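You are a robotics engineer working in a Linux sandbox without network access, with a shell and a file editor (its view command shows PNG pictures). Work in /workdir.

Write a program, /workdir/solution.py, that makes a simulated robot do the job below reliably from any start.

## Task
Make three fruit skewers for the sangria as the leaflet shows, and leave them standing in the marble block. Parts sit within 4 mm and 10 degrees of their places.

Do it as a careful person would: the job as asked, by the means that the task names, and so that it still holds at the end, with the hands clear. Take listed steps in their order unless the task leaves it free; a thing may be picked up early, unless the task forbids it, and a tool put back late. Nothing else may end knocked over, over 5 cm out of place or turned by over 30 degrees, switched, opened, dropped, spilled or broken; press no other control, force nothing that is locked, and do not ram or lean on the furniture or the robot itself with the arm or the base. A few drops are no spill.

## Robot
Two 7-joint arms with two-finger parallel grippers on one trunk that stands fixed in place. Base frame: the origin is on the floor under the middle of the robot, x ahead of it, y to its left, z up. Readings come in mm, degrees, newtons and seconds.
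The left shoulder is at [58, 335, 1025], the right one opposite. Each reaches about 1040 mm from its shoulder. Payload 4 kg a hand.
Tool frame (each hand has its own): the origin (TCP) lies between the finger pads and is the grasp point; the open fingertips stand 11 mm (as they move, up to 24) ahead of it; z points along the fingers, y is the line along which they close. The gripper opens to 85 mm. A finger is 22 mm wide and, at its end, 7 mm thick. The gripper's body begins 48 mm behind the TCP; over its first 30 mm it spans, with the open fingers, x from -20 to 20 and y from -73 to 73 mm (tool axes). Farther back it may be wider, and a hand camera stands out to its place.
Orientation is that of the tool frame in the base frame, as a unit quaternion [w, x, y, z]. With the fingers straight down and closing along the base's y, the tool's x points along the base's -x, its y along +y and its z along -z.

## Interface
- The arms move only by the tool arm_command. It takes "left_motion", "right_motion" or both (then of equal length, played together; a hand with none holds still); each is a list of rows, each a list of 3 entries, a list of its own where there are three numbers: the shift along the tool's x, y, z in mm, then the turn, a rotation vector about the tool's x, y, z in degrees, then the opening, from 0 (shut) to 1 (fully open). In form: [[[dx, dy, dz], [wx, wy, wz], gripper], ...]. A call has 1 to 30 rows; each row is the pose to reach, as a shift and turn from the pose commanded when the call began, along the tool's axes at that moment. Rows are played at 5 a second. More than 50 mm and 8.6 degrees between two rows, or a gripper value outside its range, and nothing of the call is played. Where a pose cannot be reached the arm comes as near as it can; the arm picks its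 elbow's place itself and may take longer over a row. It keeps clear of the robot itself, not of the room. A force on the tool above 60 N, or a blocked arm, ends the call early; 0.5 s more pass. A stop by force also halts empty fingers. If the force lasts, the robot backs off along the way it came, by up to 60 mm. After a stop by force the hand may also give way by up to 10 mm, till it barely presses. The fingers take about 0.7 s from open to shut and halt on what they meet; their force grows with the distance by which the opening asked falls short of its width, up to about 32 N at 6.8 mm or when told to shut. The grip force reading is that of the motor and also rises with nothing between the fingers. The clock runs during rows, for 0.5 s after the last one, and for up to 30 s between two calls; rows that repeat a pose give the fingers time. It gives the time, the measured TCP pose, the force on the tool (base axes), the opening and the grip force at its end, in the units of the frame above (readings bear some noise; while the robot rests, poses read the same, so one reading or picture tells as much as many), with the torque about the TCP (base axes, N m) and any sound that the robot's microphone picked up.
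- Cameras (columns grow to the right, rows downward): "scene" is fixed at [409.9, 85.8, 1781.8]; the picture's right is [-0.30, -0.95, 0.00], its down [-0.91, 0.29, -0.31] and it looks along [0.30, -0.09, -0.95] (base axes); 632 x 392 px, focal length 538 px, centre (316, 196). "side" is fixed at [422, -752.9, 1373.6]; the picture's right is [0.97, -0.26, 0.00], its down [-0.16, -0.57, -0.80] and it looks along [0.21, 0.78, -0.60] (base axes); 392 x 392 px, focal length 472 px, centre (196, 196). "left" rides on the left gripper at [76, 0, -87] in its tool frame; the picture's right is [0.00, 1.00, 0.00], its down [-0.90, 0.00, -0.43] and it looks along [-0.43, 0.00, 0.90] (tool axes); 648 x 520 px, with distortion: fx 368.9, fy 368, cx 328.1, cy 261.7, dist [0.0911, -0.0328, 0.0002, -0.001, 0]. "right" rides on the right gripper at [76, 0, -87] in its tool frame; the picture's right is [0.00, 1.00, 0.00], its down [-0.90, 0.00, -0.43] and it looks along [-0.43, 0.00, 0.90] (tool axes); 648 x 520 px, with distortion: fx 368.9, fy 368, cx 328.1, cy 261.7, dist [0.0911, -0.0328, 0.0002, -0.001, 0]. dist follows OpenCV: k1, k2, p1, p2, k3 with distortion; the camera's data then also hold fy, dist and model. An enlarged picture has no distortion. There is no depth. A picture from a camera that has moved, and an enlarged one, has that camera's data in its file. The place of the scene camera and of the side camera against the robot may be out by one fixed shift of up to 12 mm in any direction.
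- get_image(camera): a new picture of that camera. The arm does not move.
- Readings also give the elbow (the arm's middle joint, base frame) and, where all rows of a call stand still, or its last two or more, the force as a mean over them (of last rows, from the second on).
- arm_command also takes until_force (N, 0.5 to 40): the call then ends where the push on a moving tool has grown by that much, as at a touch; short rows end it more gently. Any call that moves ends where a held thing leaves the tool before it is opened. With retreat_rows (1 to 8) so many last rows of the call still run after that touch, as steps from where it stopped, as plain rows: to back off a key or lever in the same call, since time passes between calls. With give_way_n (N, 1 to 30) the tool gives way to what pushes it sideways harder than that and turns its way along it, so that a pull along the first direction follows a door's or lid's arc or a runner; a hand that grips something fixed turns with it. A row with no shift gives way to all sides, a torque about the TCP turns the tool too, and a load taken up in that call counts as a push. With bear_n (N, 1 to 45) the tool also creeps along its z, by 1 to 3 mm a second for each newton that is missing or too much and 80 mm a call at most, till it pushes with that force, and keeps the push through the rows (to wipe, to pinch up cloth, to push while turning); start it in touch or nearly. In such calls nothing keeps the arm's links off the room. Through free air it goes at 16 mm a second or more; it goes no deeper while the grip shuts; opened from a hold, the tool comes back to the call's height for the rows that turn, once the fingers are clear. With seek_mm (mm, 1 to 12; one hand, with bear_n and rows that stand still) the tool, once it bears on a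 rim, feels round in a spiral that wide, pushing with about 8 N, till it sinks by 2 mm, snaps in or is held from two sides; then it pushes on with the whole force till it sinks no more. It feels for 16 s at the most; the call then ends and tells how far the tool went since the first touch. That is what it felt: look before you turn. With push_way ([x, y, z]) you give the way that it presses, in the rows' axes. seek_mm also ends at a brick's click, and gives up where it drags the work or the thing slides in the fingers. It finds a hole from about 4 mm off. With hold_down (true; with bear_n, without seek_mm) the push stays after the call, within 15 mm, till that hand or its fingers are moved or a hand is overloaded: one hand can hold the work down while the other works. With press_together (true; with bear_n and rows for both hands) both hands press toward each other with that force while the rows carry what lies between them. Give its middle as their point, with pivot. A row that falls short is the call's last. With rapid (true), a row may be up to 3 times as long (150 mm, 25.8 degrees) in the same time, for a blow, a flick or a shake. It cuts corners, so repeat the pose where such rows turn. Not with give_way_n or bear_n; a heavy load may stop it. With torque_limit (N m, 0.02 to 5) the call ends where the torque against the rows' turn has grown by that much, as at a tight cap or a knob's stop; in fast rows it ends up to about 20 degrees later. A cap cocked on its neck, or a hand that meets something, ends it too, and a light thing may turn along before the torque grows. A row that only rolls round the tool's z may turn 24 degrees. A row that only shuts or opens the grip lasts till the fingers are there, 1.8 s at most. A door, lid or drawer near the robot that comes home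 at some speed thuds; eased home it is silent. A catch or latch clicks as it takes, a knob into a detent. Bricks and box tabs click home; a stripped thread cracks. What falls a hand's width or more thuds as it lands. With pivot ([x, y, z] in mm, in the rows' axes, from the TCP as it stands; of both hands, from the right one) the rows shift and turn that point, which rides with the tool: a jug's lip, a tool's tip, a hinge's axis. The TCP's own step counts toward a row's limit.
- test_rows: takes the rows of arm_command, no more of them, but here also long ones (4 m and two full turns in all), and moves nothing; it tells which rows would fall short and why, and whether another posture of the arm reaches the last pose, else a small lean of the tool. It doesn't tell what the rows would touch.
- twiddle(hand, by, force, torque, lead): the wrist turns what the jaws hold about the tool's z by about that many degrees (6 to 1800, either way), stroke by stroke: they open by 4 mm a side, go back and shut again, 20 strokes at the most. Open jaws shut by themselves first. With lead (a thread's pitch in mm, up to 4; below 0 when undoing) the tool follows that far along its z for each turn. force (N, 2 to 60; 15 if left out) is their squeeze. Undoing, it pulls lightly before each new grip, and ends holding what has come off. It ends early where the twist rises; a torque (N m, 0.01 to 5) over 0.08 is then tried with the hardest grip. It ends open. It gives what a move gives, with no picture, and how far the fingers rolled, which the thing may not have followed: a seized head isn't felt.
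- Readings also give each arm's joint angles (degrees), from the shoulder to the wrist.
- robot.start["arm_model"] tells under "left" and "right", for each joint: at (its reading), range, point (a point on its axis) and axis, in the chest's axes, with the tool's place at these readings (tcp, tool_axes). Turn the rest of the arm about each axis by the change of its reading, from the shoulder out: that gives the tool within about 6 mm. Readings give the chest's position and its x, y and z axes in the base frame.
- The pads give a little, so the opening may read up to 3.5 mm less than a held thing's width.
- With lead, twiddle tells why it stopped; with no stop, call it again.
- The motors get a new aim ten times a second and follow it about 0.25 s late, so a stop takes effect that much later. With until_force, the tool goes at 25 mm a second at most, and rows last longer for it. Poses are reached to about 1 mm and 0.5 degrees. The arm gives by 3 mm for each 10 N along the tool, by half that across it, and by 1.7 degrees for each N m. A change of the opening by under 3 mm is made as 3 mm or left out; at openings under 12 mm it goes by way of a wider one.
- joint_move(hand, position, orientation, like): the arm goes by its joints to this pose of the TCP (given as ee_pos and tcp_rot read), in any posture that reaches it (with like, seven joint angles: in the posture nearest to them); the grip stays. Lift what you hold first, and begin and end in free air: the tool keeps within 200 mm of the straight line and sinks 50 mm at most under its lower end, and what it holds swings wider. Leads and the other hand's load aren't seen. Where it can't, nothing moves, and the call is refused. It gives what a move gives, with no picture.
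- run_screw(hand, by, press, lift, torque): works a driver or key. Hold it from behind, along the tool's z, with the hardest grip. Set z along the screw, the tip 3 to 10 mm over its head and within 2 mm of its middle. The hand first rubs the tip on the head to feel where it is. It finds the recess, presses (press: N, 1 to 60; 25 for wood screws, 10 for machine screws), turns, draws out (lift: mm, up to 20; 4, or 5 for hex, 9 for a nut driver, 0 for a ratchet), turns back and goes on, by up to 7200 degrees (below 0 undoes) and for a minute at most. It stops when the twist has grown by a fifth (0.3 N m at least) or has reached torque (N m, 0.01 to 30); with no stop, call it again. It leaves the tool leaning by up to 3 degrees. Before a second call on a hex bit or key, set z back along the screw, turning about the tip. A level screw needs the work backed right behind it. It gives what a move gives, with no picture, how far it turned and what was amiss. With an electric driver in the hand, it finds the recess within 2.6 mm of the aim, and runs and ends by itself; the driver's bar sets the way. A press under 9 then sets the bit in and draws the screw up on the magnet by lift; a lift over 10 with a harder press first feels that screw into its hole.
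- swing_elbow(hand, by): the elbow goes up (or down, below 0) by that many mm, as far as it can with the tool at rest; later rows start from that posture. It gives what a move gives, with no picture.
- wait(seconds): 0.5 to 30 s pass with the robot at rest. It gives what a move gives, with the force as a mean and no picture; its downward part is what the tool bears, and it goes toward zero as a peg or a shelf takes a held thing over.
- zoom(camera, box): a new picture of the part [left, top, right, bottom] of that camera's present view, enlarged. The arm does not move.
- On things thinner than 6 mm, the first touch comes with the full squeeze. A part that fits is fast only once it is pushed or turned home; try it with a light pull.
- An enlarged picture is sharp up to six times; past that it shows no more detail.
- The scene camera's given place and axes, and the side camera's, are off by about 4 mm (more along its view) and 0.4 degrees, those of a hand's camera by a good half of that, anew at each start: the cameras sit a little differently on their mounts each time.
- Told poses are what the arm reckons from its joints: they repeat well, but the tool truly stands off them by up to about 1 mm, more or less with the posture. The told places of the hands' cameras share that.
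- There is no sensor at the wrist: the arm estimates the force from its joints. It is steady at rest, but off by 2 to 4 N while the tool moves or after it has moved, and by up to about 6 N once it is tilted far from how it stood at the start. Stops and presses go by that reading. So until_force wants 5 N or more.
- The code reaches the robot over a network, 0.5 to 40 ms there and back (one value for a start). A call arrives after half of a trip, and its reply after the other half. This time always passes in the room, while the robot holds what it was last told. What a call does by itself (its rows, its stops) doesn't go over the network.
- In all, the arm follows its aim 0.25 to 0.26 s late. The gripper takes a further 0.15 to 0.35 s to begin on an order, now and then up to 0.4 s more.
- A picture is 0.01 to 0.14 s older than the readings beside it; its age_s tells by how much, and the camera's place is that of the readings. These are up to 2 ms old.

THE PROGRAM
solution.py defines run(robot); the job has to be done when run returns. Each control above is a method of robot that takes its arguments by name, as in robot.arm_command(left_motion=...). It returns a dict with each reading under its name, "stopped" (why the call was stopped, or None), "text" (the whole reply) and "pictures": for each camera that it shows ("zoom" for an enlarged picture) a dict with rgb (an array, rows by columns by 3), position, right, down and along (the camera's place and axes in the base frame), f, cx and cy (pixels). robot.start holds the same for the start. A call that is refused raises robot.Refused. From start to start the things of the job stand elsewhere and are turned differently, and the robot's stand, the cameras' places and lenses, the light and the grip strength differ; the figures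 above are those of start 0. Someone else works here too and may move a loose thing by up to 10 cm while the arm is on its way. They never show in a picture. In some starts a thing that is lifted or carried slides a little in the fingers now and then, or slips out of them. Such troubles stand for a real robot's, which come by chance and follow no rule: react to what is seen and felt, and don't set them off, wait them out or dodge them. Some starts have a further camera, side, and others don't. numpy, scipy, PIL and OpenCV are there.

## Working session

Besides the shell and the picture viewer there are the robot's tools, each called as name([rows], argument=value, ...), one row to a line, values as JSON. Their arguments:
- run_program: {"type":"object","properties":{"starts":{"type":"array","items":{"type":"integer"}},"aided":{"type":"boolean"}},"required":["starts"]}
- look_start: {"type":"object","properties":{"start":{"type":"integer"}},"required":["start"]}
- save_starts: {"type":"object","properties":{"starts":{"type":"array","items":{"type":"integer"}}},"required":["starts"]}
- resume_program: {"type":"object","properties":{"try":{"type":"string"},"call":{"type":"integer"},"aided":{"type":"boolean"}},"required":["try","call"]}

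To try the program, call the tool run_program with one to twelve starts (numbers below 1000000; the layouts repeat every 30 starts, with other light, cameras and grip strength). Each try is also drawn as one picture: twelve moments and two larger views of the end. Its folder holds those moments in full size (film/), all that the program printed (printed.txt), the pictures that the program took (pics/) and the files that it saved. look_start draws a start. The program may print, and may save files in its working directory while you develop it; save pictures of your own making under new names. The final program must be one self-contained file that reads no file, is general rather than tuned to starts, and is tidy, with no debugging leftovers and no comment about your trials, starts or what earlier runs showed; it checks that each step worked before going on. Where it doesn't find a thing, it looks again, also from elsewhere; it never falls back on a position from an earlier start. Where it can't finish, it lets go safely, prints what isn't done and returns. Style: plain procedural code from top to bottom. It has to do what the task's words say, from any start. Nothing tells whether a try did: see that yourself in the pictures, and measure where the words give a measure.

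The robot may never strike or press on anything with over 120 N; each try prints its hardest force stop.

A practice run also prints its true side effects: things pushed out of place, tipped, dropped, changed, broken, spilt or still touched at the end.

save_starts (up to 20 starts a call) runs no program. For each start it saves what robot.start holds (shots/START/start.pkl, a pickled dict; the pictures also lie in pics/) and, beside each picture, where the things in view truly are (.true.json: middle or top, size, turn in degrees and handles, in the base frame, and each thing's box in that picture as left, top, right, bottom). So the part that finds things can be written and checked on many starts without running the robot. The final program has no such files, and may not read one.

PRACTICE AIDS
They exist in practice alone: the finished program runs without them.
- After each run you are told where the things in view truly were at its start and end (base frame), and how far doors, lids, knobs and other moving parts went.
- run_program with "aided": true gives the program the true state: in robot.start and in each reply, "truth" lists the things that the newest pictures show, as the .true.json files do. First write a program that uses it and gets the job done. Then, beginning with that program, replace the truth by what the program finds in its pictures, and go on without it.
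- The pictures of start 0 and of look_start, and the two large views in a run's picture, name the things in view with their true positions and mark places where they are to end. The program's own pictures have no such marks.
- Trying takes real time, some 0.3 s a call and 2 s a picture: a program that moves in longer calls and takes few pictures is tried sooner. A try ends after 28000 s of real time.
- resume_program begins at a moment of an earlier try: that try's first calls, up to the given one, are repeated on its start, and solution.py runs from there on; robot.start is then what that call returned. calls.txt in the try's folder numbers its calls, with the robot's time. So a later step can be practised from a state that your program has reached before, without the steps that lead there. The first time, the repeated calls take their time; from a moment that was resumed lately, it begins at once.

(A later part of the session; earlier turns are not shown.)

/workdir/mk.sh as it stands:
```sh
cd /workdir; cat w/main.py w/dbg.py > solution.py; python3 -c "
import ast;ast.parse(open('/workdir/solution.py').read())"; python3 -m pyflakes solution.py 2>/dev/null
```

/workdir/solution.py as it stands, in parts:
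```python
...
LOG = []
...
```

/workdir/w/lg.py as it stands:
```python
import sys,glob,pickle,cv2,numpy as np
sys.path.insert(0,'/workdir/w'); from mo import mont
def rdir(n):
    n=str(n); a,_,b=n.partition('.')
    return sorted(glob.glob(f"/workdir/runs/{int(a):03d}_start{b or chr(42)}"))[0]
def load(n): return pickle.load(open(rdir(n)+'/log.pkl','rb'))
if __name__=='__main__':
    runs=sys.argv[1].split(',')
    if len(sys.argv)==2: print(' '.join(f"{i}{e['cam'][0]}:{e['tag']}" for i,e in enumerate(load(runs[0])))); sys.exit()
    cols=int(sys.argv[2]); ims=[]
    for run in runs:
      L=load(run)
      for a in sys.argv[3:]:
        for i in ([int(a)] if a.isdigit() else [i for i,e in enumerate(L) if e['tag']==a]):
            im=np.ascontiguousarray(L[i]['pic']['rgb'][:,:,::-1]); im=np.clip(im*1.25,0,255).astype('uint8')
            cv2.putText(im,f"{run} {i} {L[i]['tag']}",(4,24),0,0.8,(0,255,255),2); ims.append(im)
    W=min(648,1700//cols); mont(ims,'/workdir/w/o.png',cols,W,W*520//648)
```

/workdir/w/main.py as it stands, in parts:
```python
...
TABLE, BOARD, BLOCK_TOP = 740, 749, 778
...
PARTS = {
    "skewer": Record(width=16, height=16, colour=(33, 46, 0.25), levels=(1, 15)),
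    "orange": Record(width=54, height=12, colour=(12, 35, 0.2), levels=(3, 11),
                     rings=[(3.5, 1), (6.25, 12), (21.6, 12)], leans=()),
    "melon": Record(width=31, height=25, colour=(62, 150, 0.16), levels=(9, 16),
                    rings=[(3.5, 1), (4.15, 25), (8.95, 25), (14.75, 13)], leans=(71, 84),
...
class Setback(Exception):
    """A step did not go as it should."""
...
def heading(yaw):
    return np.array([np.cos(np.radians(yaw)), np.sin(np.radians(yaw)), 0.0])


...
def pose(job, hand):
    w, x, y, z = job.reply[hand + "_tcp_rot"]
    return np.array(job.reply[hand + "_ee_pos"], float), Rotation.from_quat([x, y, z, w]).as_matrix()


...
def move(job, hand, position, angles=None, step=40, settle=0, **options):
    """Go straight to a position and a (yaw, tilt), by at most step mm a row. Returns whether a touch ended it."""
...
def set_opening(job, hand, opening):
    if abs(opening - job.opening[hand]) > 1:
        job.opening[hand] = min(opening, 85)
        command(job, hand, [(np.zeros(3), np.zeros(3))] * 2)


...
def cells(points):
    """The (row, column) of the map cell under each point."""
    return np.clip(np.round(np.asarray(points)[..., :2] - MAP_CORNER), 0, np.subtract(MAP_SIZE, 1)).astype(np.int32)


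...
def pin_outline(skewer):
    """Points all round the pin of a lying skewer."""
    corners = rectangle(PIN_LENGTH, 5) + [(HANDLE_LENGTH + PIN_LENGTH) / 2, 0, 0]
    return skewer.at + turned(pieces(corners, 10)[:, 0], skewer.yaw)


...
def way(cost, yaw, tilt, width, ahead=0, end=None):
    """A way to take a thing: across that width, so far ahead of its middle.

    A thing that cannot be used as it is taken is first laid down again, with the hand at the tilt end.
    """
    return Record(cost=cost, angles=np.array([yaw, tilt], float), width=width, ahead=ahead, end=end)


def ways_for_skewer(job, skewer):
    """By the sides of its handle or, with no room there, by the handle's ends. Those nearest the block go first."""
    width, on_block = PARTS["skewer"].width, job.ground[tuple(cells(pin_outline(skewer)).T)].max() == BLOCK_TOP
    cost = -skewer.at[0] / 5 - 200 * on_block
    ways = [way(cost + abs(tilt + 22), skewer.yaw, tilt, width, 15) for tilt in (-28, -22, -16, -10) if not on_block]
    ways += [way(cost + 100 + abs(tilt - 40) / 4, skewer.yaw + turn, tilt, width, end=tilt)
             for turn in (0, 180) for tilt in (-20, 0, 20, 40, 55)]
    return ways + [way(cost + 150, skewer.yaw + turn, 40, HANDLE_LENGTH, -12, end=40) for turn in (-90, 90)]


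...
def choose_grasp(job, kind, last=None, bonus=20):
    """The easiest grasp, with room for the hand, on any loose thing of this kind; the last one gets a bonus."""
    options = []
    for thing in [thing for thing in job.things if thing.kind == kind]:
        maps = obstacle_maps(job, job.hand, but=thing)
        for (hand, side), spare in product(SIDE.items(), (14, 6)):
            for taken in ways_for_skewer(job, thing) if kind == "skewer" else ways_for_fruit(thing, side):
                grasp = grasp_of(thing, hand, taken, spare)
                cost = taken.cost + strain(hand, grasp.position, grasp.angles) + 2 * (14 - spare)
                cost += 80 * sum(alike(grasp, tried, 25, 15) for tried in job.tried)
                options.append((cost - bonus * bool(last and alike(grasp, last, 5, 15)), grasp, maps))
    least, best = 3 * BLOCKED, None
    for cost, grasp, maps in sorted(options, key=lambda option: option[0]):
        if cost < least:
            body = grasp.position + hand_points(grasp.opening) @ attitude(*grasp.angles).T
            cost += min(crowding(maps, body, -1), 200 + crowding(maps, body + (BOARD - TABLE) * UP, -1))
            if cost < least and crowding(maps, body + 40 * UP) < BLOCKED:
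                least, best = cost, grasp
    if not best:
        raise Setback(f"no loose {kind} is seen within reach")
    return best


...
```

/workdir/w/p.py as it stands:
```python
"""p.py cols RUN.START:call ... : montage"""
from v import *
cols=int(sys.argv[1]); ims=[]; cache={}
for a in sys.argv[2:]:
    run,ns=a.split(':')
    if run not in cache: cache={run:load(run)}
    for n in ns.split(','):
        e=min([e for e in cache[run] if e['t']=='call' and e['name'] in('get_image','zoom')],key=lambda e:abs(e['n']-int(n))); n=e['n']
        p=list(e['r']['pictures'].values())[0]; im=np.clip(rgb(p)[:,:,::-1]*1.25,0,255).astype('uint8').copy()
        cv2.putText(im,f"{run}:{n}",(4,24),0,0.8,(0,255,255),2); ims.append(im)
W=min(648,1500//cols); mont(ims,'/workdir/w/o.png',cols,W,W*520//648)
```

```bash
cd /workdir/w; timeout 200 python3 g.py 27.24 0 170 | cut -c1-220; timeout 100 python3 v.py 27.24 118 152 | grep -v "fit_edges\|^    .*scan" | cut -c1-190
```

```text
18 choose skewer [678.  27. 740.] yaw 276 lean 0 right [-84. -16.] w16 op30 end None | true [((592, 59, 748), 88, 90), ((640, 16, 748), -93, 90), ((685, -24, 748), 96, 90)]
20 choose skewer [679.  28. 740.] yaw 276 lean 0 right [-84. -16.] w16 op30 end None | true [((592, 59, 748), 88, 90), ((640, 16, 748), -93, 90), ((685, -24, 748), 96, 90)]
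27    closed
28    STOP stopped in row 3 (right hand): the held thing left the tool; the commanded pose is now the
30    check_fingers -> False
33 in_place ['skewer', 0] False
49 choose skewer [594. 110. 740.] yaw 267 lean 0 right [-93. -22.] w16 op30 end None | true [((592, 59, 748), 88, 90), ((639, 16, 748), -153, 90), ((640, -15, 760), 66, 82)]
51 choose skewer [593. 111. 740.] yaw 268 lean 0 right [-92. -22.] w16 op30 end None | true [((592, 59, 748), 88, 90), ((639, 16, 748), -153, 90), ((640, -15, 760), 66, 82)]
58    closed
59    STOP stopped in row 3 (right hand): the held thing left the tool; the commanded pose is now the
61    check_fingers -> False
64 in_place ['skewer', 0] False
80 choose skewer [595.  95. 740.] yaw 276 lean 0 right [-84. -22.] w16 op30 end None | true [((598, 41, 748), 96, 90), ((639, 16, 748), -151, 90), ((640, -15, 760), 66, 82)]
82 choose skewer [592.  92. 740.] yaw 276 lean 0 right [-84. -22.] w16 op30 end None | true [((598, 41, 748), 96, 90), ((639, 16, 748), -151, 90), ((640, -15, 760), 66, 82)]
89    STOP stopped in row 3 (right hand): the held thing left the tool; the commanded pose is now the
91    check_fingers -> False
108 choose skewer [592.  97. 740.] yaw 268 lean 0 left [-92. -16.] w16 op30 end None | true [((589, 43, 748), 104, 90), ((639, 16, 748), -151, 90), ((640, -15, 760), 66, 82)]
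110 choose skewer [589.  93. 740.] yaw 268 lean 0 left [-92. -16.] w16 op30 end None | true [((589, 43, 748), 104, 90), ((639, 16, 748), -151, 90), ((640, -15, 760), 66, 82)]
117    closed
133 in_place ['skewer', 0] True
135 choose skewer [639. -32. 740.] yaw 88 lean 0 left [ 88. -22.] w16 op30 end None | true [((639, 16, 748), -151, 90), ((640, -15, 760), 66, 82)]
137 choose skewer [637. -35. 740.] yaw 88 lean 0 left [ 88. -22.] w16 op30 end None | true [((639, 16, 748), -151, 90), ((640, -15, 760), 66, 82)]
144    closed
160 in_place ['skewer', 1] True
161 choose skewer [661.  30. 740.] yaw 250 lean 0 right [-110.  -22.] w16 op30 end None | true [((820, 80, 748), 178, 90)]
118 209s stand_skewer/travel/move l 19 [621.   43.4 854.8] [-3.  74.1] op 15.9 F [-0.5  1.2  0.8] 
119 stand_skewer/look get_image left
    119 fit_block < stand_skewer ((10, 10, 8)) -> {top:[774.9  -2.7 776. ], yaw:-2.44}  
120 210s stand_skewer/move l 4 [699.2  78.8 853.4] [-2.3 74. ] op 15.9 F [-0.7  0.8  1.8] 
121 212s stand_skewer/move l 5 [759.3  76.1 850.4] [-2.1 74. ] op 15.9 F [-1.1  1.1  1.5] 
122 stand_skewer/aim_at_socket/look zoom left
    122 fit_handle < aim_at_socket ([778.   75.3 800.5], -2.44, (4, 2, 20)) -> [780.4  75.  796.2]  
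    122 aim_at_socket < stand_skewer ([778.2  75.2 776. ], -2.44) -> [778.2  75.2 776. ] (skewer, [-46.2   0.2  35.3]) 
123 213s stand_skewer/lower/move l 3 [757.1  76.6 839.3] [-2.6 74.3] op 15.9 F [-0.2  0.5  0.2] 
    123 lower < stand_skewer (left, [757.1  76.3 839.1]) -> 839.30 (skewer, [-46.2   0.2  35.3]) 
124 stand_skewer/handle_is_in/look zoom left
    124 fit_handle < handle_is_in ([778.5  75.7 777.3], -2.44, (0.10, 2, 16)) -> [778.6  75.4 784.8]  
    124 handle_is_in < stand_skewer ([778.2  75.2 776. ], -2.44) -> False (skewer, [-46.2   0.2  35.3]) 
125 stand_skewer/aim_at_socket/look zoom left
    125 fit_handle < aim_at_socket ([778.5  75.7 785.3], -2.44, (4, 2, 20)) -> [778.1  75.6 785.3]  
    125 aim_at_socket < stand_skewer ([778.2  75.2 776. ], -2.44) -> [778.2  75.2 776. ] (skewer, [-46.3   0.3  34.9]) 
126 214s stand_skewer/lower/move l 2 [757.4  76.2 833.6] [-2.5 74.1] op 15.9 F [-0.3  1.6  1.5] 
    126 lower < stand_skewer (left, [757.5  76.4 834.1]) -> 833.60 (skewer, [-46.3   0.3  34.9]) 
127 216s stand_skewer/lower/move l 18 [757.   76.4 825. ] [-2.5 73.9] op 15.9 F [-0.4  1.9  0.6] stopped in row 9 (left hand): the force on the t
128 220s stand_skewer/lower/move l 14 [757.3  76.4 809.4] [-2.5 73.7] op 15.9 F [-0.9  2.2  0.8] stopped in row 12 (left hand): the force on the 
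    128 lower < stand_skewer (left, [757.5  76.4 798.1], 814.08) -> 809.40 (skewer, [-46.3   0.3  34.9]) 
    128 handle_is_in < stand_skewer ([778.2  75.2 776. ], -2.44) -> True (skewer, [-46.3   0.3  34.9]) 
129 220s stand_skewer/let_go/move l 1 [757.4  76.2 809.4] [-2.3 73.7] op 15.9 F [-2.2  2.9  1.3] 
130 222s stand_skewer/let_go/set_opening l 2 [757.8  76.  809.5] [-2.2 74.1] op 29.7 F [-0.5  0.9  1. ] 
131 223s stand_skewer/let_go/move l 4 [705.1  78.3 835.1] [-2.4 74.1] op 29.7 F [-0.7  2.1 -0.2] 
132 224s in_place/travel/move l 4 [671.1  80.4 856.9] [-2.6 54.9] op 29.7 F [-1.1  0.4 -0.4] 
133 in_place/look get_image left
    133 in_place < add_part (skewer, 0) -> True  
134 227s pick/park/travel/move l 8 [559.  330.5 998.9] [ 0.2 25.5] op 29.7 F [-0.2  0.3  0.7] 
135 231s pick/park l 0 [560.2 331.2 999.7] [-0.1 25.5] op 29.7 F [-1.3  1.7 -0.2] 
    135 choose_grasp < reach_for (skewer) -> {thing:{kind:skewer, at:[639. -32. 740.], yaw:87.50, lean:0, sure:True}, hand:left, angles:[ 87.5 -22. ], position:[640.  -10.1 767.2], width:16,
136 235s pick/reach_for/travel/move l 16 [640.5 -10.9 822. ] [ 87.7 -21.8] op 29.7 F [-1.4 -0.3  0.2] 
137 pick/reach_for/examine/look get_image left
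    137 choose_grasp < reach_for (skewer, 20) -> {thing:{kind:skewer, at:[637. -35. 740.], yaw:88.50, lean:0, sure:True}, hand:left, angles:[ 88.5 -22. ], position:[637.6 -13.1 767.2], width
138 237s pick/reach_for/move l 2 [637.3 -13.5 809.1] [ 88.2 -22.2] op 29.7 F [-0.4 -0.9 -0.4] 
139 238s pick/reach_for/lower/move l 7 [637.4 -12.3 774.3] [ 88.7 -22.1] op 29.7 F [-0.7 -1.3 -0.3] 
    139 lower < reach_for (left, [637.6 -13.1 775.2]) -> 774.30  
140 241s pick/reach_for/lower/move l 11 [638.3 -12.9 765.8] [ 88.6 -22.1] op 30.0 F [-1.5  0.6  1.3] stopped in row 9 (left hand): the force on the t
    140 lower < reach_for (left, [637.6 -13.1 753.2], 771.19) -> 765.80  
141 242s pick/reach_for/move l 2 [636.5 -13.4 766.8] [ 88.7 -21.8] op 29.7 F [-1.1  0.   0.2] 
142 pick/reach_for/examine/look get_image left
    142 reach_for < pick (skewer) -> {thing:{kind:skewer, at:[637. -35. 740.], yaw:88.50, lean:0, sure:True}, hand:left, angles:[ 88.5 -22. ], position:[637.6 -13.1 767.2], width:16, opening
143 244s pick/close_on/set_opening l 2 [636.7 -13.2 766.6] [ 88.7 -21.8] op 15.9 F [-1.3  0.   0.4] 
144 245s pick/close_on/move l 3 [636.6 -13.3 808.1] [ 88.2 -21.9] op 15.9 F [ 0.  -0.1 -0.6] 
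    144 close_on < pick () -> None (skewer, [-41.1   0.   36.7]) 
    144 pick < add_part (skewer) -> None (skewer, [-41.1   0.   36.7]) 
145 250s stand_skewer/travel/move l 20 [620.7  42.6 857.4] [-2.3 68.2] op 15.9 F [0.5 1.  1.8] 
146 stand_skewer/look get_image left
    146 fit_block < stand_skewer ((10, 10, 8)) -> {top:[775.1  -2.1 775.7], yaw:-2.58}  
147 251s stand_skewer/move l 4 [697.3   1.8 854.5] [-2.6 68. ] op 15.9 F [-0.4  1.3  0.2] 
148 253s stand_skewer/move l 5 [756.2  -1.3 851.8] [-2.6 68. ] op 15.9 F [-2.   0.7  0.6] 
149 stand_skewer/aim_at_socket/look zoom left
    149 fit_handle < aim_at_socket ([774.8  -2.1 799.9], -2.58, (4, 2, 20)) -> [775.9  -2.5 797.1]  
    149 aim_at_socket < stand_skewer ([775.1  -2.1 775.7], -2.58) -> [775.1  -2.1 775.7] (skewer, [-43.3   0.4  38.8]) 
150 254s stand_skewer/lower/move l 3 [755.5  -0.8 839.7] [-2.6 68. ] op 15.9 F [-0.4  2.   0.9] 
    150 lower < stand_skewer (left, [755.4  -0.9 839.5]) -> 839.70 (skewer, [-43.3   0.4  38.8]) 
151 stand_skewer/handle_is_in/look zoom left
    151 fit_handle < handle_is_in ([775.2  -2.  777. ], -2.58, (0.10, 2, 16)) -> [775.1  -1.9 785.1]  
    151 handle_is_in < stand_skewer ([775.1  -2.1 775.7], -2.58) -> False (skewer, [-43.3   0.4  38.8]) 
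152 stand_skewer/aim_at_socket/look zoom left
    152 fit_handle < aim_at_socket ([775.2  -2.  785. ], -2.58, (4, 2, 20)) -> [775.1  -2.  785.1]  
    152 aim_at_socket < stand_skewer ([775.1  -2.1 775.7], -2.58) -> [775.1  -2.1 775.7] (skewer, [-43.3   0.4  38.6]) 
```

```bash
cd /workdir; python3 - <<'E'
p='w/main.py'; s=open(p).read()
def rep(a,b):
    global s
    assert s.count(a)==1,(a,s.count(a)); s=s.replace(a,b)
rep('''def ways_for_skewer(job, skewer):
    """By the sides of its handle or, with no room there, by the handle's ends. Those nearest the block go first."""
    width, on_block = PARTS["skewer"].width, job.ground[tuple(cells(pin_outline(skewer)).T)].max() == BLOCK_TOP
    cost = -skewer.at[0] / 5 - 200 * on_block
    ways = [way(cost + abs(tilt + 22), skewer.yaw, tilt, width, 15) for tilt in (-28, -22, -16, -10) if not on_block]
''','''def ways_for_skewer(skewer, heights):
    """By the sides of its handle or, with no room there, by the handle's ends. Those nearest the block go first.

    One whose pin crosses another thing is carried clear before it is swung upright.
    """
    width, by_pin = PARTS["skewer"].width, heights[tuple(cells(pin_outline(skewer)).T)].max()
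    cost = -skewer.at[0] / 5 - 200 * (by_pin >= BLOCK_TOP)
    ways = [way(cost + abs(tilt + 22), skewer.yaw, tilt, width, 15) for tilt in (-28, -22, -16, -10) if by_pin <= BOARD]
''')
rep("ways_for_skewer(job, thing) if","ways_for_skewer(thing, maps[0]) if")
open(p,'w').write(s)
E
awk 'length>120{print FNR": "length}' w/main.py
cat > w/x5.py <<'E'

# ---- drop the first skewer across another; skewers only
import random
_stand = stand_skewer
def stand_skewer(job, index):
    if not hasattr(job, "dropped"):
        job.dropped = True
        rng = random.Random(int(job.robot.start["pictures"]["left"]["rgb"].sum()))
        hand, g = job.hand, job.load.grasp
        other = rng.choice([t for t in job.things if t.kind == "skewer"])
        cross = other.at + rng.uniform(35, 110) * heading(other.yaw)
        yaw = g.angles[0] - np.sign(g.angles[0]) * rng.uniform(20, 60)
        p = cross - rng.uniform(25, 70) * heading(yaw); p[2] = pose(job, hand)[0][2]; p[0] = max(p[0], 575)
        move(job, hand, p, (yaw, g.angles[1]), step=25, settle=1)
        job.load = None
        set_opening(job, hand, 30)
        raise Setback("dropped across")
    return _stand(job, index)
_add = add_part
def add_part(job, kind, index): return kind == "skewer" and _add(job, kind, index)
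def stands_straight(job, index): return True
_print = print
def print(*a, **k):
    if "lacks orange" not in str(a[0]) and "across" not in str(a[0]): _print(*(((f"[{LOG and max(e.get('n', 0) for e in LOG[-30:])}]",) if str(a[0]).startswith("Setb") else ()) + a), **k)
E
sh mk.sh; cat w/x5.py >> solution.py
```

```text
(no output)
```

run_program(starts=[24,21,27,28,29,7,9,12], aided=true)

```text
start 24: the program ran to its end; ended at 216 s after 125 calls; force stops 0; side effects: none; picture: runs/028_start24/film.png
truly, at the start (base frame, mm): marble block middle [773.0, -1.0, 759.0], turned -92.0 degrees; bamboo skewer middle [592.0, 59.0, 748.0], turned 88.0 degrees; orange wheel middle [762.0, -217.0, 755.0], turned 51.0 degrees; melon ball middle [600.0, 349.0, 761.0], turned 156.0 degrees; lemon wheel middle [772.0, 352.0, 755.0], turned -14.0 degrees; cored strawberry middle [610.0, -341.0, 764.0], turned -100.0 degrees; bamboo skewer middle [640.0, 16.0, 748.0], turned -93.0 degrees; orange wheel middle [589.0, -247.0, 755.0], turned 0.0 degrees; melon ball middle [684.0, 352.0, 761.0], turned -38.0 degrees; lemon wheel middle [687.0, 254.0, 755.0], turned -80.0 degrees; cored strawberry middle [604.0, 256.0, 764.0], turned 136.0 degrees; bamboo skewer middle [685.0, -24.0, 748.0], turned 96.0 degrees; orange wheel middle [694.0, -325.0, 755.0], turned -15.0 degrees; melon ball middle [773.0, 259.0, 761.0], turned 109.0 degrees; lemon wheel middle [679.0, -236.0, 755.0], turned 88.0 degrees; cored strawberry middle [778.0, -317.0, 764.0], turned -105.0 degrees
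truly, at the end (base frame, mm): marble block middle [773.0, -1.0, 759.0], turned -92.0 degrees; bamboo skewer middle [770.0, -79.0, 840.0], turned -2.0 degrees; orange wheel middle [762.0, -217.0, 755.0], turned 51.0 degrees; melon ball middle [600.0, 349.0, 761.0], turned 156.0 degrees; lemon wheel middle [772.0, 352.0, 755.0], turned -14.0 degrees; cored strawberry middle [610.0, -341.0, 764.0], turned -100.0 degrees; bamboo skewer middle [772.0, 0.0, 840.0], turned -3.0 degrees; orange wheel middle [589.0, -247.0, 755.0], turned 0.0 degrees; melon ball middle [684.0, 352.0, 761.0], turned -38.0 degrees; lemon wheel middle [687.0, 254.0, 755.0], turned -80.0 degrees; cored strawberry middle [604.0, 256.0, 764.0], turned 136.0 degrees; bamboo skewer middle [775.0, 78.0, 840.0], turned -2.0 degrees; orange wheel middle [694.0, -325.0, 755.0], turned -15.0 degrees; melon ball middle [773.0, 259.0, 761.0], turned 109.0 degrees; lemon wheel middle [679.0, -236.0, 755.0], turned 88.0 degrees; cored strawberry middle [778.0, -317.0, 764.0], turned -105.0 degrees
calls 125 real 207

start 21: the program ran to its end; ended at 306 s after 169 calls; force stops 0; side effects: none; picture: runs/028_start21/film.png
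truly, at the start (base frame, mm): marble block middle [760.0, 0.0, 759.0], turned -84.0 degrees; bamboo skewer middle [592.0, 12.0, 748.0], turned 89.0 degrees; orange wheel middle [780.0, -236.0, 755.0], turned 33.0 degrees; melon ball middle [596.0, 323.0, 761.0], turned 158.0 degrees; lemon wheel middle [768.0, 332.0, 755.0], turned -12.0 degrees; cored strawberry middle [597.0, -307.0, 764.0], turned -118.0 degrees; bamboo skewer middle [631.0, 6.0, 748.0], turned -88.0 degrees; orange wheel middle [606.0, -212.0, 755.0], turned -18.0 degrees; melon ball middle [679.0, 329.0, 761.0], turned -36.0 degrees; lemon wheel middle [686.0, 231.0, 755.0], turned -78.0 degrees; cored strawberry middle [603.0, 231.0, 764.0], turned 138.0 degrees; bamboo skewer middle [680.0, -51.0, 748.0], turned 90.0 degrees; orange wheel middle [682.0, -318.0, 755.0], turned -33.0 degrees; melon ball middle [772.0, 239.0, 761.0], turned 111.0 degrees; lemon wheel middle [696.0, -228.0, 755.0], turned 70.0 degrees; cored strawberry middle [765.0, -336.0, 764.0], turned -123.0 degrees
truly, at the end (base frame, mm): marble block middle [760.0, 0.0, 759.0], turned -84.0 degrees; bamboo skewer middle [751.0, 78.0, 840.0], turned 5.0 degrees; orange wheel middle [780.0, -236.0, 755.0], turned 33.0 degrees; melon ball middle [596.0, 323.0, 761.0], turned 158.0 degrees; lemon wheel middle [768.0, 332.0, 755.0], turned -12.0 degrees; cored strawberry middle [597.0, -307.0, 764.0], turned -118.0 degrees; bamboo skewer middle [759.0, 0.0, 840.0], turned 5.0 degrees; orange wheel middle [606.0, -212.0, 755.0], turned -18.0 degrees; melon ball middle [679.0, 329.0, 761.0], turned -36.0 degrees; lemon wheel middle [686.0, 231.0, 755.0], turned -78.0 degrees; cored strawberry middle [603.0, 231.0,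 764.0], turned 138.0 degrees; bamboo skewer middle [768.0, -78.0, 840.0], turned 96.0 degrees; orange wheel middle [682.0, -318.0, 755.0], turned -33.0 degrees; melon ball middle [772.0, 239.0, 761.0], turned 111.0 degrees; lemon wheel middle [696.0, -228.0, 755.0], turned 70.0 degrees; cored strawberry middle [765.0, -336.0, 764.0], turned -123.0 degrees
calls 169 real 258

start 27: the program ran to its end; ended at 570 s after 304 calls; force stops 0; side effects: skewer on the floor; picture: runs/028_start27/film.png
truly, at the start (base frame, mm): marble block middle [784.0, 12.0, 759.0], turned -93.0 degrees; bamboo skewer middle [572.0, -27.0, 748.0], turned 89.0 degrees; orange wheel middle [772.0, -230.0, 755.0], turned 36.0 degrees; melon ball middle [594.0, 309.0, 761.0], turned 157.0 degrees; lemon wheel middle [765.0, 313.0, 755.0], turned -14.0 degrees; cored strawberry middle [593.0, -311.0, 764.0], turned -115.0 degrees; bamboo skewer middle [617.0, 26.0, 748.0], turned -95.0 degrees; orange wheel middle [597.0, -215.0, 755.0], turned -15.0 degrees; melon ball middle [677.0, 312.0, 761.0], turned -37.0 degrees; lemon wheel middle [681.0, 214.0, 755.0], turned -80.0 degrees; cored strawberry middle [598.0, 216.0, 764.0], turned 137.0 degrees; bamboo skewer middle [665.0, 52.0, 748.0], turned 90.0 degrees; orange wheel middle [678.0, -317.0, 755.0], turned -30.0 degrees; melon ball middle [767.0, 220.0, 761.0], turned 109.0 degrees; lemon wheel middle [687.0, -226.0, 755.0], turned 73.0 degrees; cored strawberry middle [762.0, -331.0, 764.0], turned -119.0 degrees
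truly, at the end (base frame, mm): marble block middle [784.0, 12.0, 759.0], turned -93.0 degrees; bamboo skewer middle [788.0, 90.0, 840.0], turned -3.0 degrees; orange wheel middle [772.0, -230.0, 755.0], turned 36.0 degrees; melon ball middle [594.0, 309.0, 761.0], turned 157.0 degrees; lemon wheel middle [765.0, 313.0, 755.0], turned -14.0 degrees; cored strawberry middle [593.0, -311.0, 764.0], turned -115.0 degrees; bamboo skewer middle [784.0, 13.0, 840.0], turned -3.0 degrees; orange wheel middle [597.0, -215.0, 755.0], turned -15.0 degrees; melon ball middle [677.0, 312.0, 761.0], turned -37.0 degrees; lemon wheel middle [681.0, 214.0, 755.0], turned -80.0 degrees; cored strawberry middle [598.0, 216.0, 764.0], turned 137.0 degrees; bamboo skewer middle [126.0, 286.0, 8.0], turned -115.0 degrees; orange wheel middle [678.0, -317.0, 755.0], turned -30.0 degrees; melon ball middle [767.0, 220.0, 761.0], turned 109.0 degrees; lemon wheel middle [687.0, -226.0, 755.0], turned 73.0 degrees; cored strawberry middle [762.0, -331.0, 764.0], turned -119.0 degrees
[146] Setback with the skewer for socket 3: no loose skewer is seen within reach.
[164] Setback with the skewer for socket 3: no loose skewer is seen within reach.
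[178] Setback with the skewer for socket 3: no loose skewer is seen within reach.
[192] Setback with the skewer for socket 3: no loose skewer is seen within reach.
[206] Setback with the skewer for socket 3: no loose skewer is seen within reach.
[220] Setback with the skewer for socket 3: no loose skewer is seen within reach.
[234] Setback with the skewer for socket 3: no loose skewer is seen within reach.
[248] Setback with the skewer for socket 3: no loose skewer is seen within reach.
[262] Setback with the skewer for socket 3: no loose skewer is seen within reach.
[276] Setback with the skewer for socket 3: no loose skewer is seen within reach.
[290] Setback with the skewer for socket 3: no loose skewer is seen within reach.
[304] Setback with the skewer for socket 3: no loose skewer is seen within reach.
Skewer 3 is not done: it lacks skewer, orange, melon, lemon, strawberry.
calls 304 real 495

start 28: the program ran to its end; ended at 278 s after 159 calls; force stops 0; side effects: none; picture: runs/028_start28/film.png
truly, at the start (base frame, mm): marble block middle [764.0, 7.0, 759.0], turned -90.0 degrees; bamboo skewer middle [581.0, 49.0, 748.0], turned 90.0 degrees; orange wheel middle [778.0, -242.0, 755.0], turned 33.0 degrees; melon ball middle [596.0, 331.0, 761.0], turned 152.0 degrees; lemon wheel middle [767.0, 320.0, 755.0], turned -19.0 degrees; cored strawberry middle [596.0, -315.0, 764.0], turned -117.0 degrees; bamboo skewer middle [625.0, -40.0, 748.0], turned -88.0 degrees; orange wheel middle [603.0, -219.0, 755.0], turned -17.0 degrees; melon ball middle [679.0, 327.0, 761.0], turned -42.0 degrees; lemon wheel middle [675.0, 229.0, 755.0], turned -85.0 degrees; cored strawberry middle [592.0, 238.0, 764.0], turned 132.0 degrees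; bamboo skewer middle [678.0, -2.0, 748.0], turned 91.0 degrees; orange wheel middle [680.0, -325.0, 755.0], turned -32.0 degrees; melon ball middle [761.0, 227.0, 761.0], turned 104.0 degrees; lemon wheel middle [693.0, -235.0, 755.0], turned 71.0 degrees; cored strawberry middle [763.0, -342.0, 764.0], turned -122.0 degrees
truly, at the end (base frame, mm): marble block middle [764.0, 7.0, 759.0], turned -90.0 degrees; bamboo skewer middle [763.0, 8.0, 840.0], turned 0.0 degrees; orange wheel middle [778.0, -242.0, 755.0], turned 33.0 degrees; melon ball middle [596.0, 331.0, 761.0], turned 152.0 degrees; lemon wheel middle [767.0, 320.0, 755.0], turned -19.0 degrees; cored strawberry middle [596.0, -315.0, 764.0], turned -117.0 degrees; bamboo skewer middle [763.0, 86.0, 840.0], turned 0.0 degrees; orange wheel middle [603.0, -219.0, 755.0], turned -17.0 degrees; melon ball middle [679.0, 327.0, 761.0], turned -42.0 degrees; lemon wheel middle [675.0, 229.0, 755.0], turned -85.0 degrees; cored strawberry middle [592.0, 238.0, 764.0], turned 132.0 degrees; bamboo skewer middle [764.0, -71.0, 840.0], turned 0.0 degrees; orange wheel middle [680.0, -325.0, 755.0], turned -32.0 degrees; melon ball middle [761.0, 227.0, 761.0], turned 104.0 degrees; lemon wheel middle [693.0, -235.0, 755.0], turned 71.0 degrees; cored strawberry middle [763.0, -342.0, 764.0], turned -122.0 degrees
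calls 159 real 248

start 29: the program ran to its end; ended at 232 s after 133 calls; force stops 0; side effects: none; picture: runs/028_start29/film.png
truly, at the start (base frame, mm): marble block middle [757.0, 3.0, 759.0], turned -97.0 degrees; bamboo skewer middle [557.0, -46.0, 748.0], turned 87.0 degrees; orange wheel middle [782.0, -265.0, 755.0], turned 41.0 degrees; melon ball middle [609.0, 329.0, 761.0], turned 153.0 degrees; lemon wheel middle [780.0, 322.0, 755.0], turned -18.0 degrees; cored strawberry middle [611.0, -361.0, 764.0], turned -110.0 degrees; bamboo skewer middle [620.0, 6.0, 748.0], turned -104.0 degrees; orange wheel middle [606.0, -265.0, 755.0], turned -10.0 degrees; melon ball middle [692.0, 327.0, 761.0], turned -41.0 degrees; lemon wheel middle [690.0, 229.0, 755.0], turned -84.0 degrees; cored strawberry middle [607.0, 236.0, 764.0], turned 133.0 degrees; bamboo skewer middle [675.0, 6.0, 748.0], turned 92.0 degrees; orange wheel middle [696.0, -360.0, 755.0], turned -25.0 degrees; melon ball middle [776.0, 229.0, 761.0], turned 105.0 degrees; lemon wheel middle [697.0, -269.0, 755.0], turned 79.0 degrees; cored strawberry middle [781.0, -366.0, 764.0], turned -114.0 degrees
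truly, at the end (base frame, mm): marble block middle [757.0, 3.0, 759.0], turned -97.0 degrees; bamboo skewer middle [747.0, -75.0, 840.0], turned -7.0 degrees; orange wheel middle [782.0, -265.0, 755.0], turned 41.0 degrees; melon ball middle [609.0, 329.0, 761.0], turned 153.0 degrees; lemon wheel middle [780.0, 322.0, 755.0], turned -18.0 degrees; cored strawberry middle [611.0, -361.0, 764.0], turned -110.0 degrees; bamboo skewer middle [756.0, 3.0, 840.0], turned -7.0 degrees; orange wheel middle [606.0, -265.0, 755.0], turned -10.0 degrees; melon ball middle [692.0, 327.0, 761.0], turned -41.0 degrees; lemon wheel middle [690.0, 229.0, 755.0], turned -84.0 degrees; cored strawberry middle [607.0, 236.0, 764.0], turned 133.0 degrees; bamboo skewer middle [766.0, 80.0, 840.0], turned -8.0 degrees; orange wheel middle [696.0, -360.0, 755.0], turned -25.0 degrees; melon ball middle [776.0, 229.0, 761.0], turned 105.0 degrees; lemon wheel middle [697.0, -269.0, 755.0], turned 79.0 degrees; cored strawberry middle [781.0, -366.0, 764.0], turned -114.0 degrees
[31] Setback with the skewer for socket 1: the arm fell short of a pose.
calls 133 real 216

start 7: the program ran to its end; ended at 254 s after 152 calls; force stops 0; side effects: none; picture: runs/028_start7/film.png
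truly, at the start (base frame, mm): marble block middle [771.0, 3.0, 759.0], turned -89.0 degrees; bamboo skewer middle [575.0, 53.0, 748.0], turned 90.0 degrees; orange wheel middle [772.0, -233.0, 755.0], turned 34.0 degrees; melon ball middle [606.0, 317.0, 761.0], turned 155.0 degrees; lemon wheel middle [778.0, 315.0, 755.0], turned -16.0 degrees; cored strawberry middle [591.0, -309.0, 764.0], turned -116.0 degrees; bamboo skewer middle [637.0, 21.0, 748.0], turned -89.0 degrees; orange wheel middle [598.0, -213.0, 755.0], turned -17.0 degrees; melon ball middle [690.0, 318.0, 761.0], turned -39.0 degrees; lemon wheel middle [691.0, 219.0, 755.0], turned -82.0 degrees; cored strawberry middle [608.0, 224.0, 764.0], turned 135.0 degrees; bamboo skewer middle [686.0, 1.0, 748.0], turned 88.0 degrees; orange wheel middle [676.0, -317.0, 755.0], turned -32.0 degrees; melon ball middle [777.0, 222.0, 761.0], turned 107.0 degrees; lemon wheel middle [687.0, -227.0, 755.0], turned 72.0 degrees; cored strawberry middle [759.0, -334.0, 764.0], turned -121.0 degrees
truly, at the end (base frame, mm): marble block middle [771.0, 3.0, 759.0], turned -89.0 degrees; bamboo skewer middle [769.0, 81.0, 840.0], turned 1.0 degrees; orange wheel middle [772.0, -233.0, 755.0], turned 34.0 degrees; melon ball middle [606.0, 317.0, 761.0], turned 155.0 degrees; lemon wheel middle [778.0, 315.0, 755.0], turned -16.0 degrees; cored strawberry middle [591.0, -309.0, 764.0], turned -116.0 degrees; bamboo skewer middle [772.0, -74.0, 840.0], turned 1.0 degrees; orange wheel middle [598.0, -213.0, 755.0], turned -17.0 degrees; melon ball middle [690.0, 318.0, 761.0], turned -39.0 degrees; lemon wheel middle [691.0, 219.0, 755.0], turned -82.0 degrees; cored strawberry middle [608.0, 224.0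, 764.0], turned 135.0 degrees; bamboo skewer middle [771.0, 3.0, 840.0], turned 1.0 degrees; orange wheel middle [676.0, -317.0, 755.0], turned -32.0 degrees; melon ball middle [777.0, 222.0, 761.0], turned 107.0 degrees; lemon wheel middle [687.0, -227.0, 755.0], turned 72.0 degrees; cored strawberry middle [759.0, -334.0, 764.0], turned -121.0 degrees
calls 152 real 234

start 9: the program ran to its end; ended at 249 s after 142 calls; force stops 0; side effects: none; picture: runs/028_start9/film.png
truly, at the start (base frame, mm): marble block middle [754.0, -28.0, 759.0], turned -89.0 degrees; bamboo skewer middle [566.0, -42.0, 748.0], turned 94.0 degrees; orange wheel middle [782.0, -219.0, 755.0], turned 41.0 degrees; melon ball middle [607.0, 335.0, 761.0], turned 154.0 degrees; lemon wheel middle [778.0, 330.0, 755.0], turned -17.0 degrees; cored strawberry middle [611.0, -316.0, 764.0], turned -109.0 degrees; bamboo skewer middle [642.0, 73.0, 748.0], turned -92.0 degrees; orange wheel middle [606.0, -220.0, 755.0], turned -10.0 degrees; melon ball middle [690.0, 334.0, 761.0], turned -40.0 degrees; lemon wheel middle [689.0, 236.0, 755.0], turned -83.0 degrees; cored strawberry middle [606.0, 242.0, 764.0], turned 133.0 degrees; bamboo skewer middle [686.0, 6.0, 748.0], turned 92.0 degrees; orange wheel middle [696.0, -315.0, 755.0], turned -25.0 degrees; melon ball middle [775.0, 237.0, 761.0], turned 106.0 degrees; lemon wheel middle [697.0, -224.0, 755.0], turned 79.0 degrees; cored strawberry middle [781.0, -321.0, 764.0], turned -114.0 degrees
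truly, at the end (base frame, mm): marble block middle [754.0, -28.0, 759.0], turned -89.0 degrees; bamboo skewer middle [753.0, -29.0, 840.0], turned 1.0 degrees; orange wheel middle [782.0, -219.0, 755.0], turned 41.0 degrees; melon ball middle [607.0, 335.0, 761.0], turned 154.0 degrees; lemon wheel middle [778.0, 330.0, 755.0], turned -17.0 degrees; cored strawberry middle [611.0, -316.0, 764.0], turned -109.0 degrees; bamboo skewer middle [756.0, -107.0, 840.0], turned 91.0 degrees; orange wheel middle [606.0, -220.0, 755.0], turned -10.0 degrees; melon ball middle [690.0, 334.0, 761.0], turned -40.0 degrees; lemon wheel middle [689.0, 236.0, 755.0], turned -83.0 degrees; cored strawberry middle [606.0, 242.0, 764.0], turned 133.0 degrees; bamboo skewer middle [752.0, 49.0, 840.0], turned 1.0 degrees; orange wheel middle [696.0, -315.0, 755.0], turned -25.0 degrees; melon ball middle [775.0, 237.0, 761.0], turned 106.0 degrees; lemon wheel middle [697.0, -224.0, 755.0], turned 79.0 degrees; cored strawberry middle [781.0, -321.0, 764.0], turned -114.0 degrees
calls 142 real 228

start 12: the program ran to its end; ended at 506 s after 275 calls; force stops 0; side effects: none; picture: runs/028_start12/film.png
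truly, at the start (base frame, mm): marble block middle [761.0, 20.0, 759.0], turned -89.0 degrees; bamboo skewer middle [580.0, -1.0, 748.0], turned 97.0 degrees; orange wheel middle [757.0, -213.0, 755.0], turned 43.0 degrees; melon ball middle [611.0, 336.0, 761.0], turned 156.0 degrees; lemon wheel middle [783.0, 336.0, 755.0], turned -15.0 degrees; cored strawberry middle [591.0, -317.0, 764.0], turned -107.0 degrees; bamboo skewer middle [629.0, -28.0, 748.0], turned -92.0 degrees; orange wheel middle [582.0, -222.0, 755.0], turned -7.0 degrees; melon ball middle [694.0, 338.0, 761.0], turned -38.0 degrees; lemon wheel middle [697.0, 239.0, 755.0], turned -81.0 degrees; cored strawberry middle [613.0, 243.0, 764.0], turned 135.0 degrees; bamboo skewer middle [676.0, 10.0, 748.0], turned 91.0 degrees; orange wheel middle [676.0, -312.0, 755.0], turned -22.0 degrees; melon ball middle [783.0, 243.0, 761.0], turned 108.0 degrees; lemon wheel middle [672.0, -221.0, 755.0], turned 81.0 degrees; cored strawberry middle [761.0, -314.0, 764.0], turned -112.0 degrees
truly, at the end (base frame, mm): marble block middle [761.0, 20.0, 759.0], turned -89.0 degrees; bamboo skewer middle [761.0, 21.0, 840.0], turned 1.0 degrees; orange wheel middle [757.0, -213.0, 755.0], turned 43.0 degrees; melon ball middle [611.0, 336.0, 761.0], turned 156.0 degrees; lemon wheel middle [783.0, 336.0, 755.0], turned -15.0 degrees; cored strawberry middle [591.0, -317.0, 764.0], turned -107.0 degrees; bamboo skewer middle [760.0, 99.0, 840.0], turned 1.0 degrees; orange wheel middle [582.0, -222.0, 755.0], turned -7.0 degrees; melon ball middle [694.0, 338.0, 761.0], turned -38.0 degrees; lemon wheel middle [697.0, 239.0, 755.0], turned -81.0 degrees; cored strawberry middle [613.0, 243.0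, 764.0], turned 135.0 degrees; bamboo skewer middle [153.0, 36.0, 128.0], turned -165.0 degrees; orange wheel middle [676.0, -312.0, 755.0], turned -22.0 degrees; melon ball middle [783.0, 243.0, 761.0], turned 108.0 degrees; lemon wheel middle [672.0, -221.0, 755.0], turned 81.0 degrees; cored strawberry middle [761.0, -314.0, 764.0], turned -112.0 degrees
[117] Setback with the skewer for socket 3: no loose skewer is seen within reach.
[135] Setback with the skewer for socket 3: no loose skewer is seen within reach.
[149] Setback with the skewer for socket 3: no loose skewer is seen within reach.
[163] Setback with the skewer for socket 3: no loose skewer is seen within reach.
[177] Setback with the skewer for socket 3: no loose skewer is seen within reach.
[191] Setback with the skewer for socket 3: no loose skewer is seen within reach.
[205] Setback with the skewer for socket 3: no loose skewer is seen within reach.
[219] Setback with the skewer for socket 3: no loose skewer is seen within reach.
[233] Setback with the skewer for socket 3: no loose skewer is seen within reach.
[247] Setback with the skewer for socket 3: no loose skewer is seen within reach.
[261] Setback with the skewer for socket 3: no loose skewer is seen within reach.
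[275] Setback with the skewer for socket 3: no loose skewer is seen within reach.
Skewer 3 is not done: it lacks skewer, orange, melon, lemon, strawberry.
calls 275 real 485
```

```bash
cd /workdir/w; for r in 28.27 28.12; do echo == $r; timeout 200 python3 g.py $r 26 146 | grep -v in_place | cut -c1-200; done; timeout 100 python3 v.py 28.29 27 32 | cut -c1-170 | grep -v "^    "
```

```text
== 28.27
27    closed
48 choose skewer [573.  25. 740.] yaw 270 lean 0 right [-90. -22.] w16 op30 end None | true [((572, -27, 748), 89, 90), ((618, 26, 747), -98, 93), ((611, 73, 749), -29, 90)]
50 choose skewer [573.  26. 740.] yaw 270 lean 0 right [-90. -22.] w16 op30 end None | true [((572, -27, 748), 89, 90), ((618, 26, 747), -98, 93), ((611, 73, 749), -29, 90)]
56 choose skewer [574.  39. 740.] yaw 269 lean 0 left [-91. -10.] w16 op30 end None | true [((572, -27, 748), 89, 90), ((618, 26, 747), -98, 93), ((611, 73, 749), -29, 90)]
59 choose skewer [573.  26. 740.] yaw 269 lean 0 left [-91. -10.] w16 op30 end None | true [((572, -27, 748), 89, 90), ((618, 26, 747), -98, 93), ((611, 73, 749), -29, 90)]
61 choose skewer [573.  25. 740.] yaw 269 lean 0 left [-91. -10.] w16 op30 end None | true [((572, -27, 748), 89, 90), ((618, 26, 747), -98, 93), ((611, 73, 749), -29, 90)]
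68    closed
86 choose skewer [612. -24. 740.] yaw 83 lean 0 left [-97.  40.] w16 op30 end 40 | true [((618, 26, 747), -98, 93), ((611, 73, 749), -29, 90)]
88 choose skewer [611. -26. 740.] yaw 82 lean 0 left [-98.  40.] w16 op30 end 40 | true [((618, 26, 747), -98, 93), ((611, 73, 749), -29, 90)]
94    closed
98    released left [570. -51. 766.] [-90.  40.]
102 choose skewer [571. -58. 740.] yaw 91 lean 0 left [-89.  40.] w16 op30 end 40 | true [((570, -7, 748), -103, 90), ((553, 39, 753), -75, 86)]
104 choose skewer [570. -59. 740.] yaw 90 lean 0 left [-90.  40.] w16 op30 end 40 | true [((570, -7, 748), -103, 90), ((553, 39, 753), -75, 86)]
110    closed
114    released left [630.  -0. 767.] [-90.  40.]
119 choose skewer [631.  -9. 740.] yaw 90 lean 0 left [ 90. -22.] w16 op30 end None | true [((631, 43, 748), -91, 90), ((592, 67, 751), -42, 88)]
128    closed
144 choose skewer [540.  90. 740.] yaw 285 lean 0 right [-75. -22.] w16 op30 end None | true [((126, 286, 8), -115, 90)]
== 28.12
27    closed
48 choose skewer [627. -80. 740.] yaw 88 lean 0 left [ 88. -22.] w16 op30 end None | true [((580, -1, 748), 92, 90), ((629, -28, 748), -92, 90), ((555, 5, 750), 32, 88)]
57    closed
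74 choose skewer [575.  50. 740.] yaw 277 lean 0 left [-83.  40.] w16 op30 end 40 | true [((580, -1, 748), 92, 90), ((555, 5, 750), 32, 88)]
76 choose skewer [575.  50. 740.] yaw 276 lean 0 left [-84.  40.] w16 op30 end 40 | true [((580, -1, 748), 92, 90), ((555, 5, 750), 32, 88)]
82    closed
86    released left [630.  -1. 767.] [-90.  40.]
90 choose skewer [631.  -8. 740.] yaw 270 lean 0 right [-90. -22.] w16 op30 end None | true [((630, -61, 748), 90, 90), ((153, 36, 128), -165, 0)]
92 choose skewer [630. -11. 740.] yaw 270 lean 0 right [-90. -22.] w16 op30 end None | true [((630, -61, 748), 90, 90), ((153, 36, 128), -165, 0)]
99    closed
115 choose skewer [528.  49. 740.] yaw 302 lean 0 right [-58. -22.] w16 op30 end None | true [((153, 36, 128), -165, 0)]
27 59s pick/reach_for/move l 2 [610.9 -24.6 767. ] [ 75.8 -21.8] op 30.4 F [ 0.8 -1.4 -0.2] 
28 pick/reach_for/examine/look get_image left
29 62s pick/close_on/set_opening l 2 [610.9 -24.5 766.9] [ 75.8 -21.8] op 15.8 F [ 0.8 -1.3 -0.3] 
30 63s pick/close_on/move l 3 [610.9 -24.6 808.5] [ 75.8 -21.8] op 15.8 F [ 0.1 -1.6 -1.7] 
31 65s stand_skewer/move l 9 [609.3 -76.1 808.2] [ 32.7 -22. ] op 15.8 F [ 2.4 -1.3  0.2] 
32 68s recover/recover l 10 [607.4 -75.2 849.8] [ 32.9 -21.8] op 15.8 F [ 1.2 -1.   0.3] 
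```

```bash
cd /workdir/w; cat > th.py <<'E'
from rp import *
np.set_printoptions(precision=0)
for a in sys.argv[1:]:
    run,ns=a.split(':'); L=load(run); ns=[int(x) for x in ns.split(',')]; n=0; last={}
    for e in L:
        if e['t']=='call': n=e['n']
        if e['t']=='fn' and e['name']=='scan':
            for k in ns:
                if n<=k: last[k]=(n,[(t.at[:2].round().tolist(),round(t.yaw)) for t in e['things'] if t.kind=='skewer'])
    for k in ns: print(run,last[k])
E
timeout 200 python3 th.py 28.27:18,48,86,102,119 28.12:18,48,74,76; timeout 100 python3 p.py 3 28.27:45,87 28.12:45,75 28.21:45 28.28:45
```

```text
28.27 (17, [([612.0, -26.0], 84), ([665.0, 104.0], 270), ([573.0, 25.0], 270), ([613.0, 10.0], 83)])
28.27 (47, [([611.0, -24.0], 81), ([573.0, 25.0], 270), ([566.0, 98.0], 331)])
28.27 (66, [([573.0, 26.0], 269), ([612.0, -24.0], 83), ([566.0, 98.0], 331)])
28.27 (101, [([571.0, -58.0], 91), ([540.0, 90.0], 285)])
28.27 (117, [([631.0, -9.0], 90), ([540.0, 90.0], 285)])
28.12 (17, [([675.0, 64.0], 271), ([575.0, 50.0], 277), ([628.0, -79.0], 88)])
28.12 (47, [([627.0, -80.0], 88), ([528.0, 49.0], 302), ([575.0, 50.0], 277)])
28.12 (55, [([627.0, -80.0], 88), ([528.0, 49.0], 302), ([575.0, 50.0], 277)])
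28.12 (76, [([575.0, 50.0], 276), ([528.0, 49.0], 302)])
```

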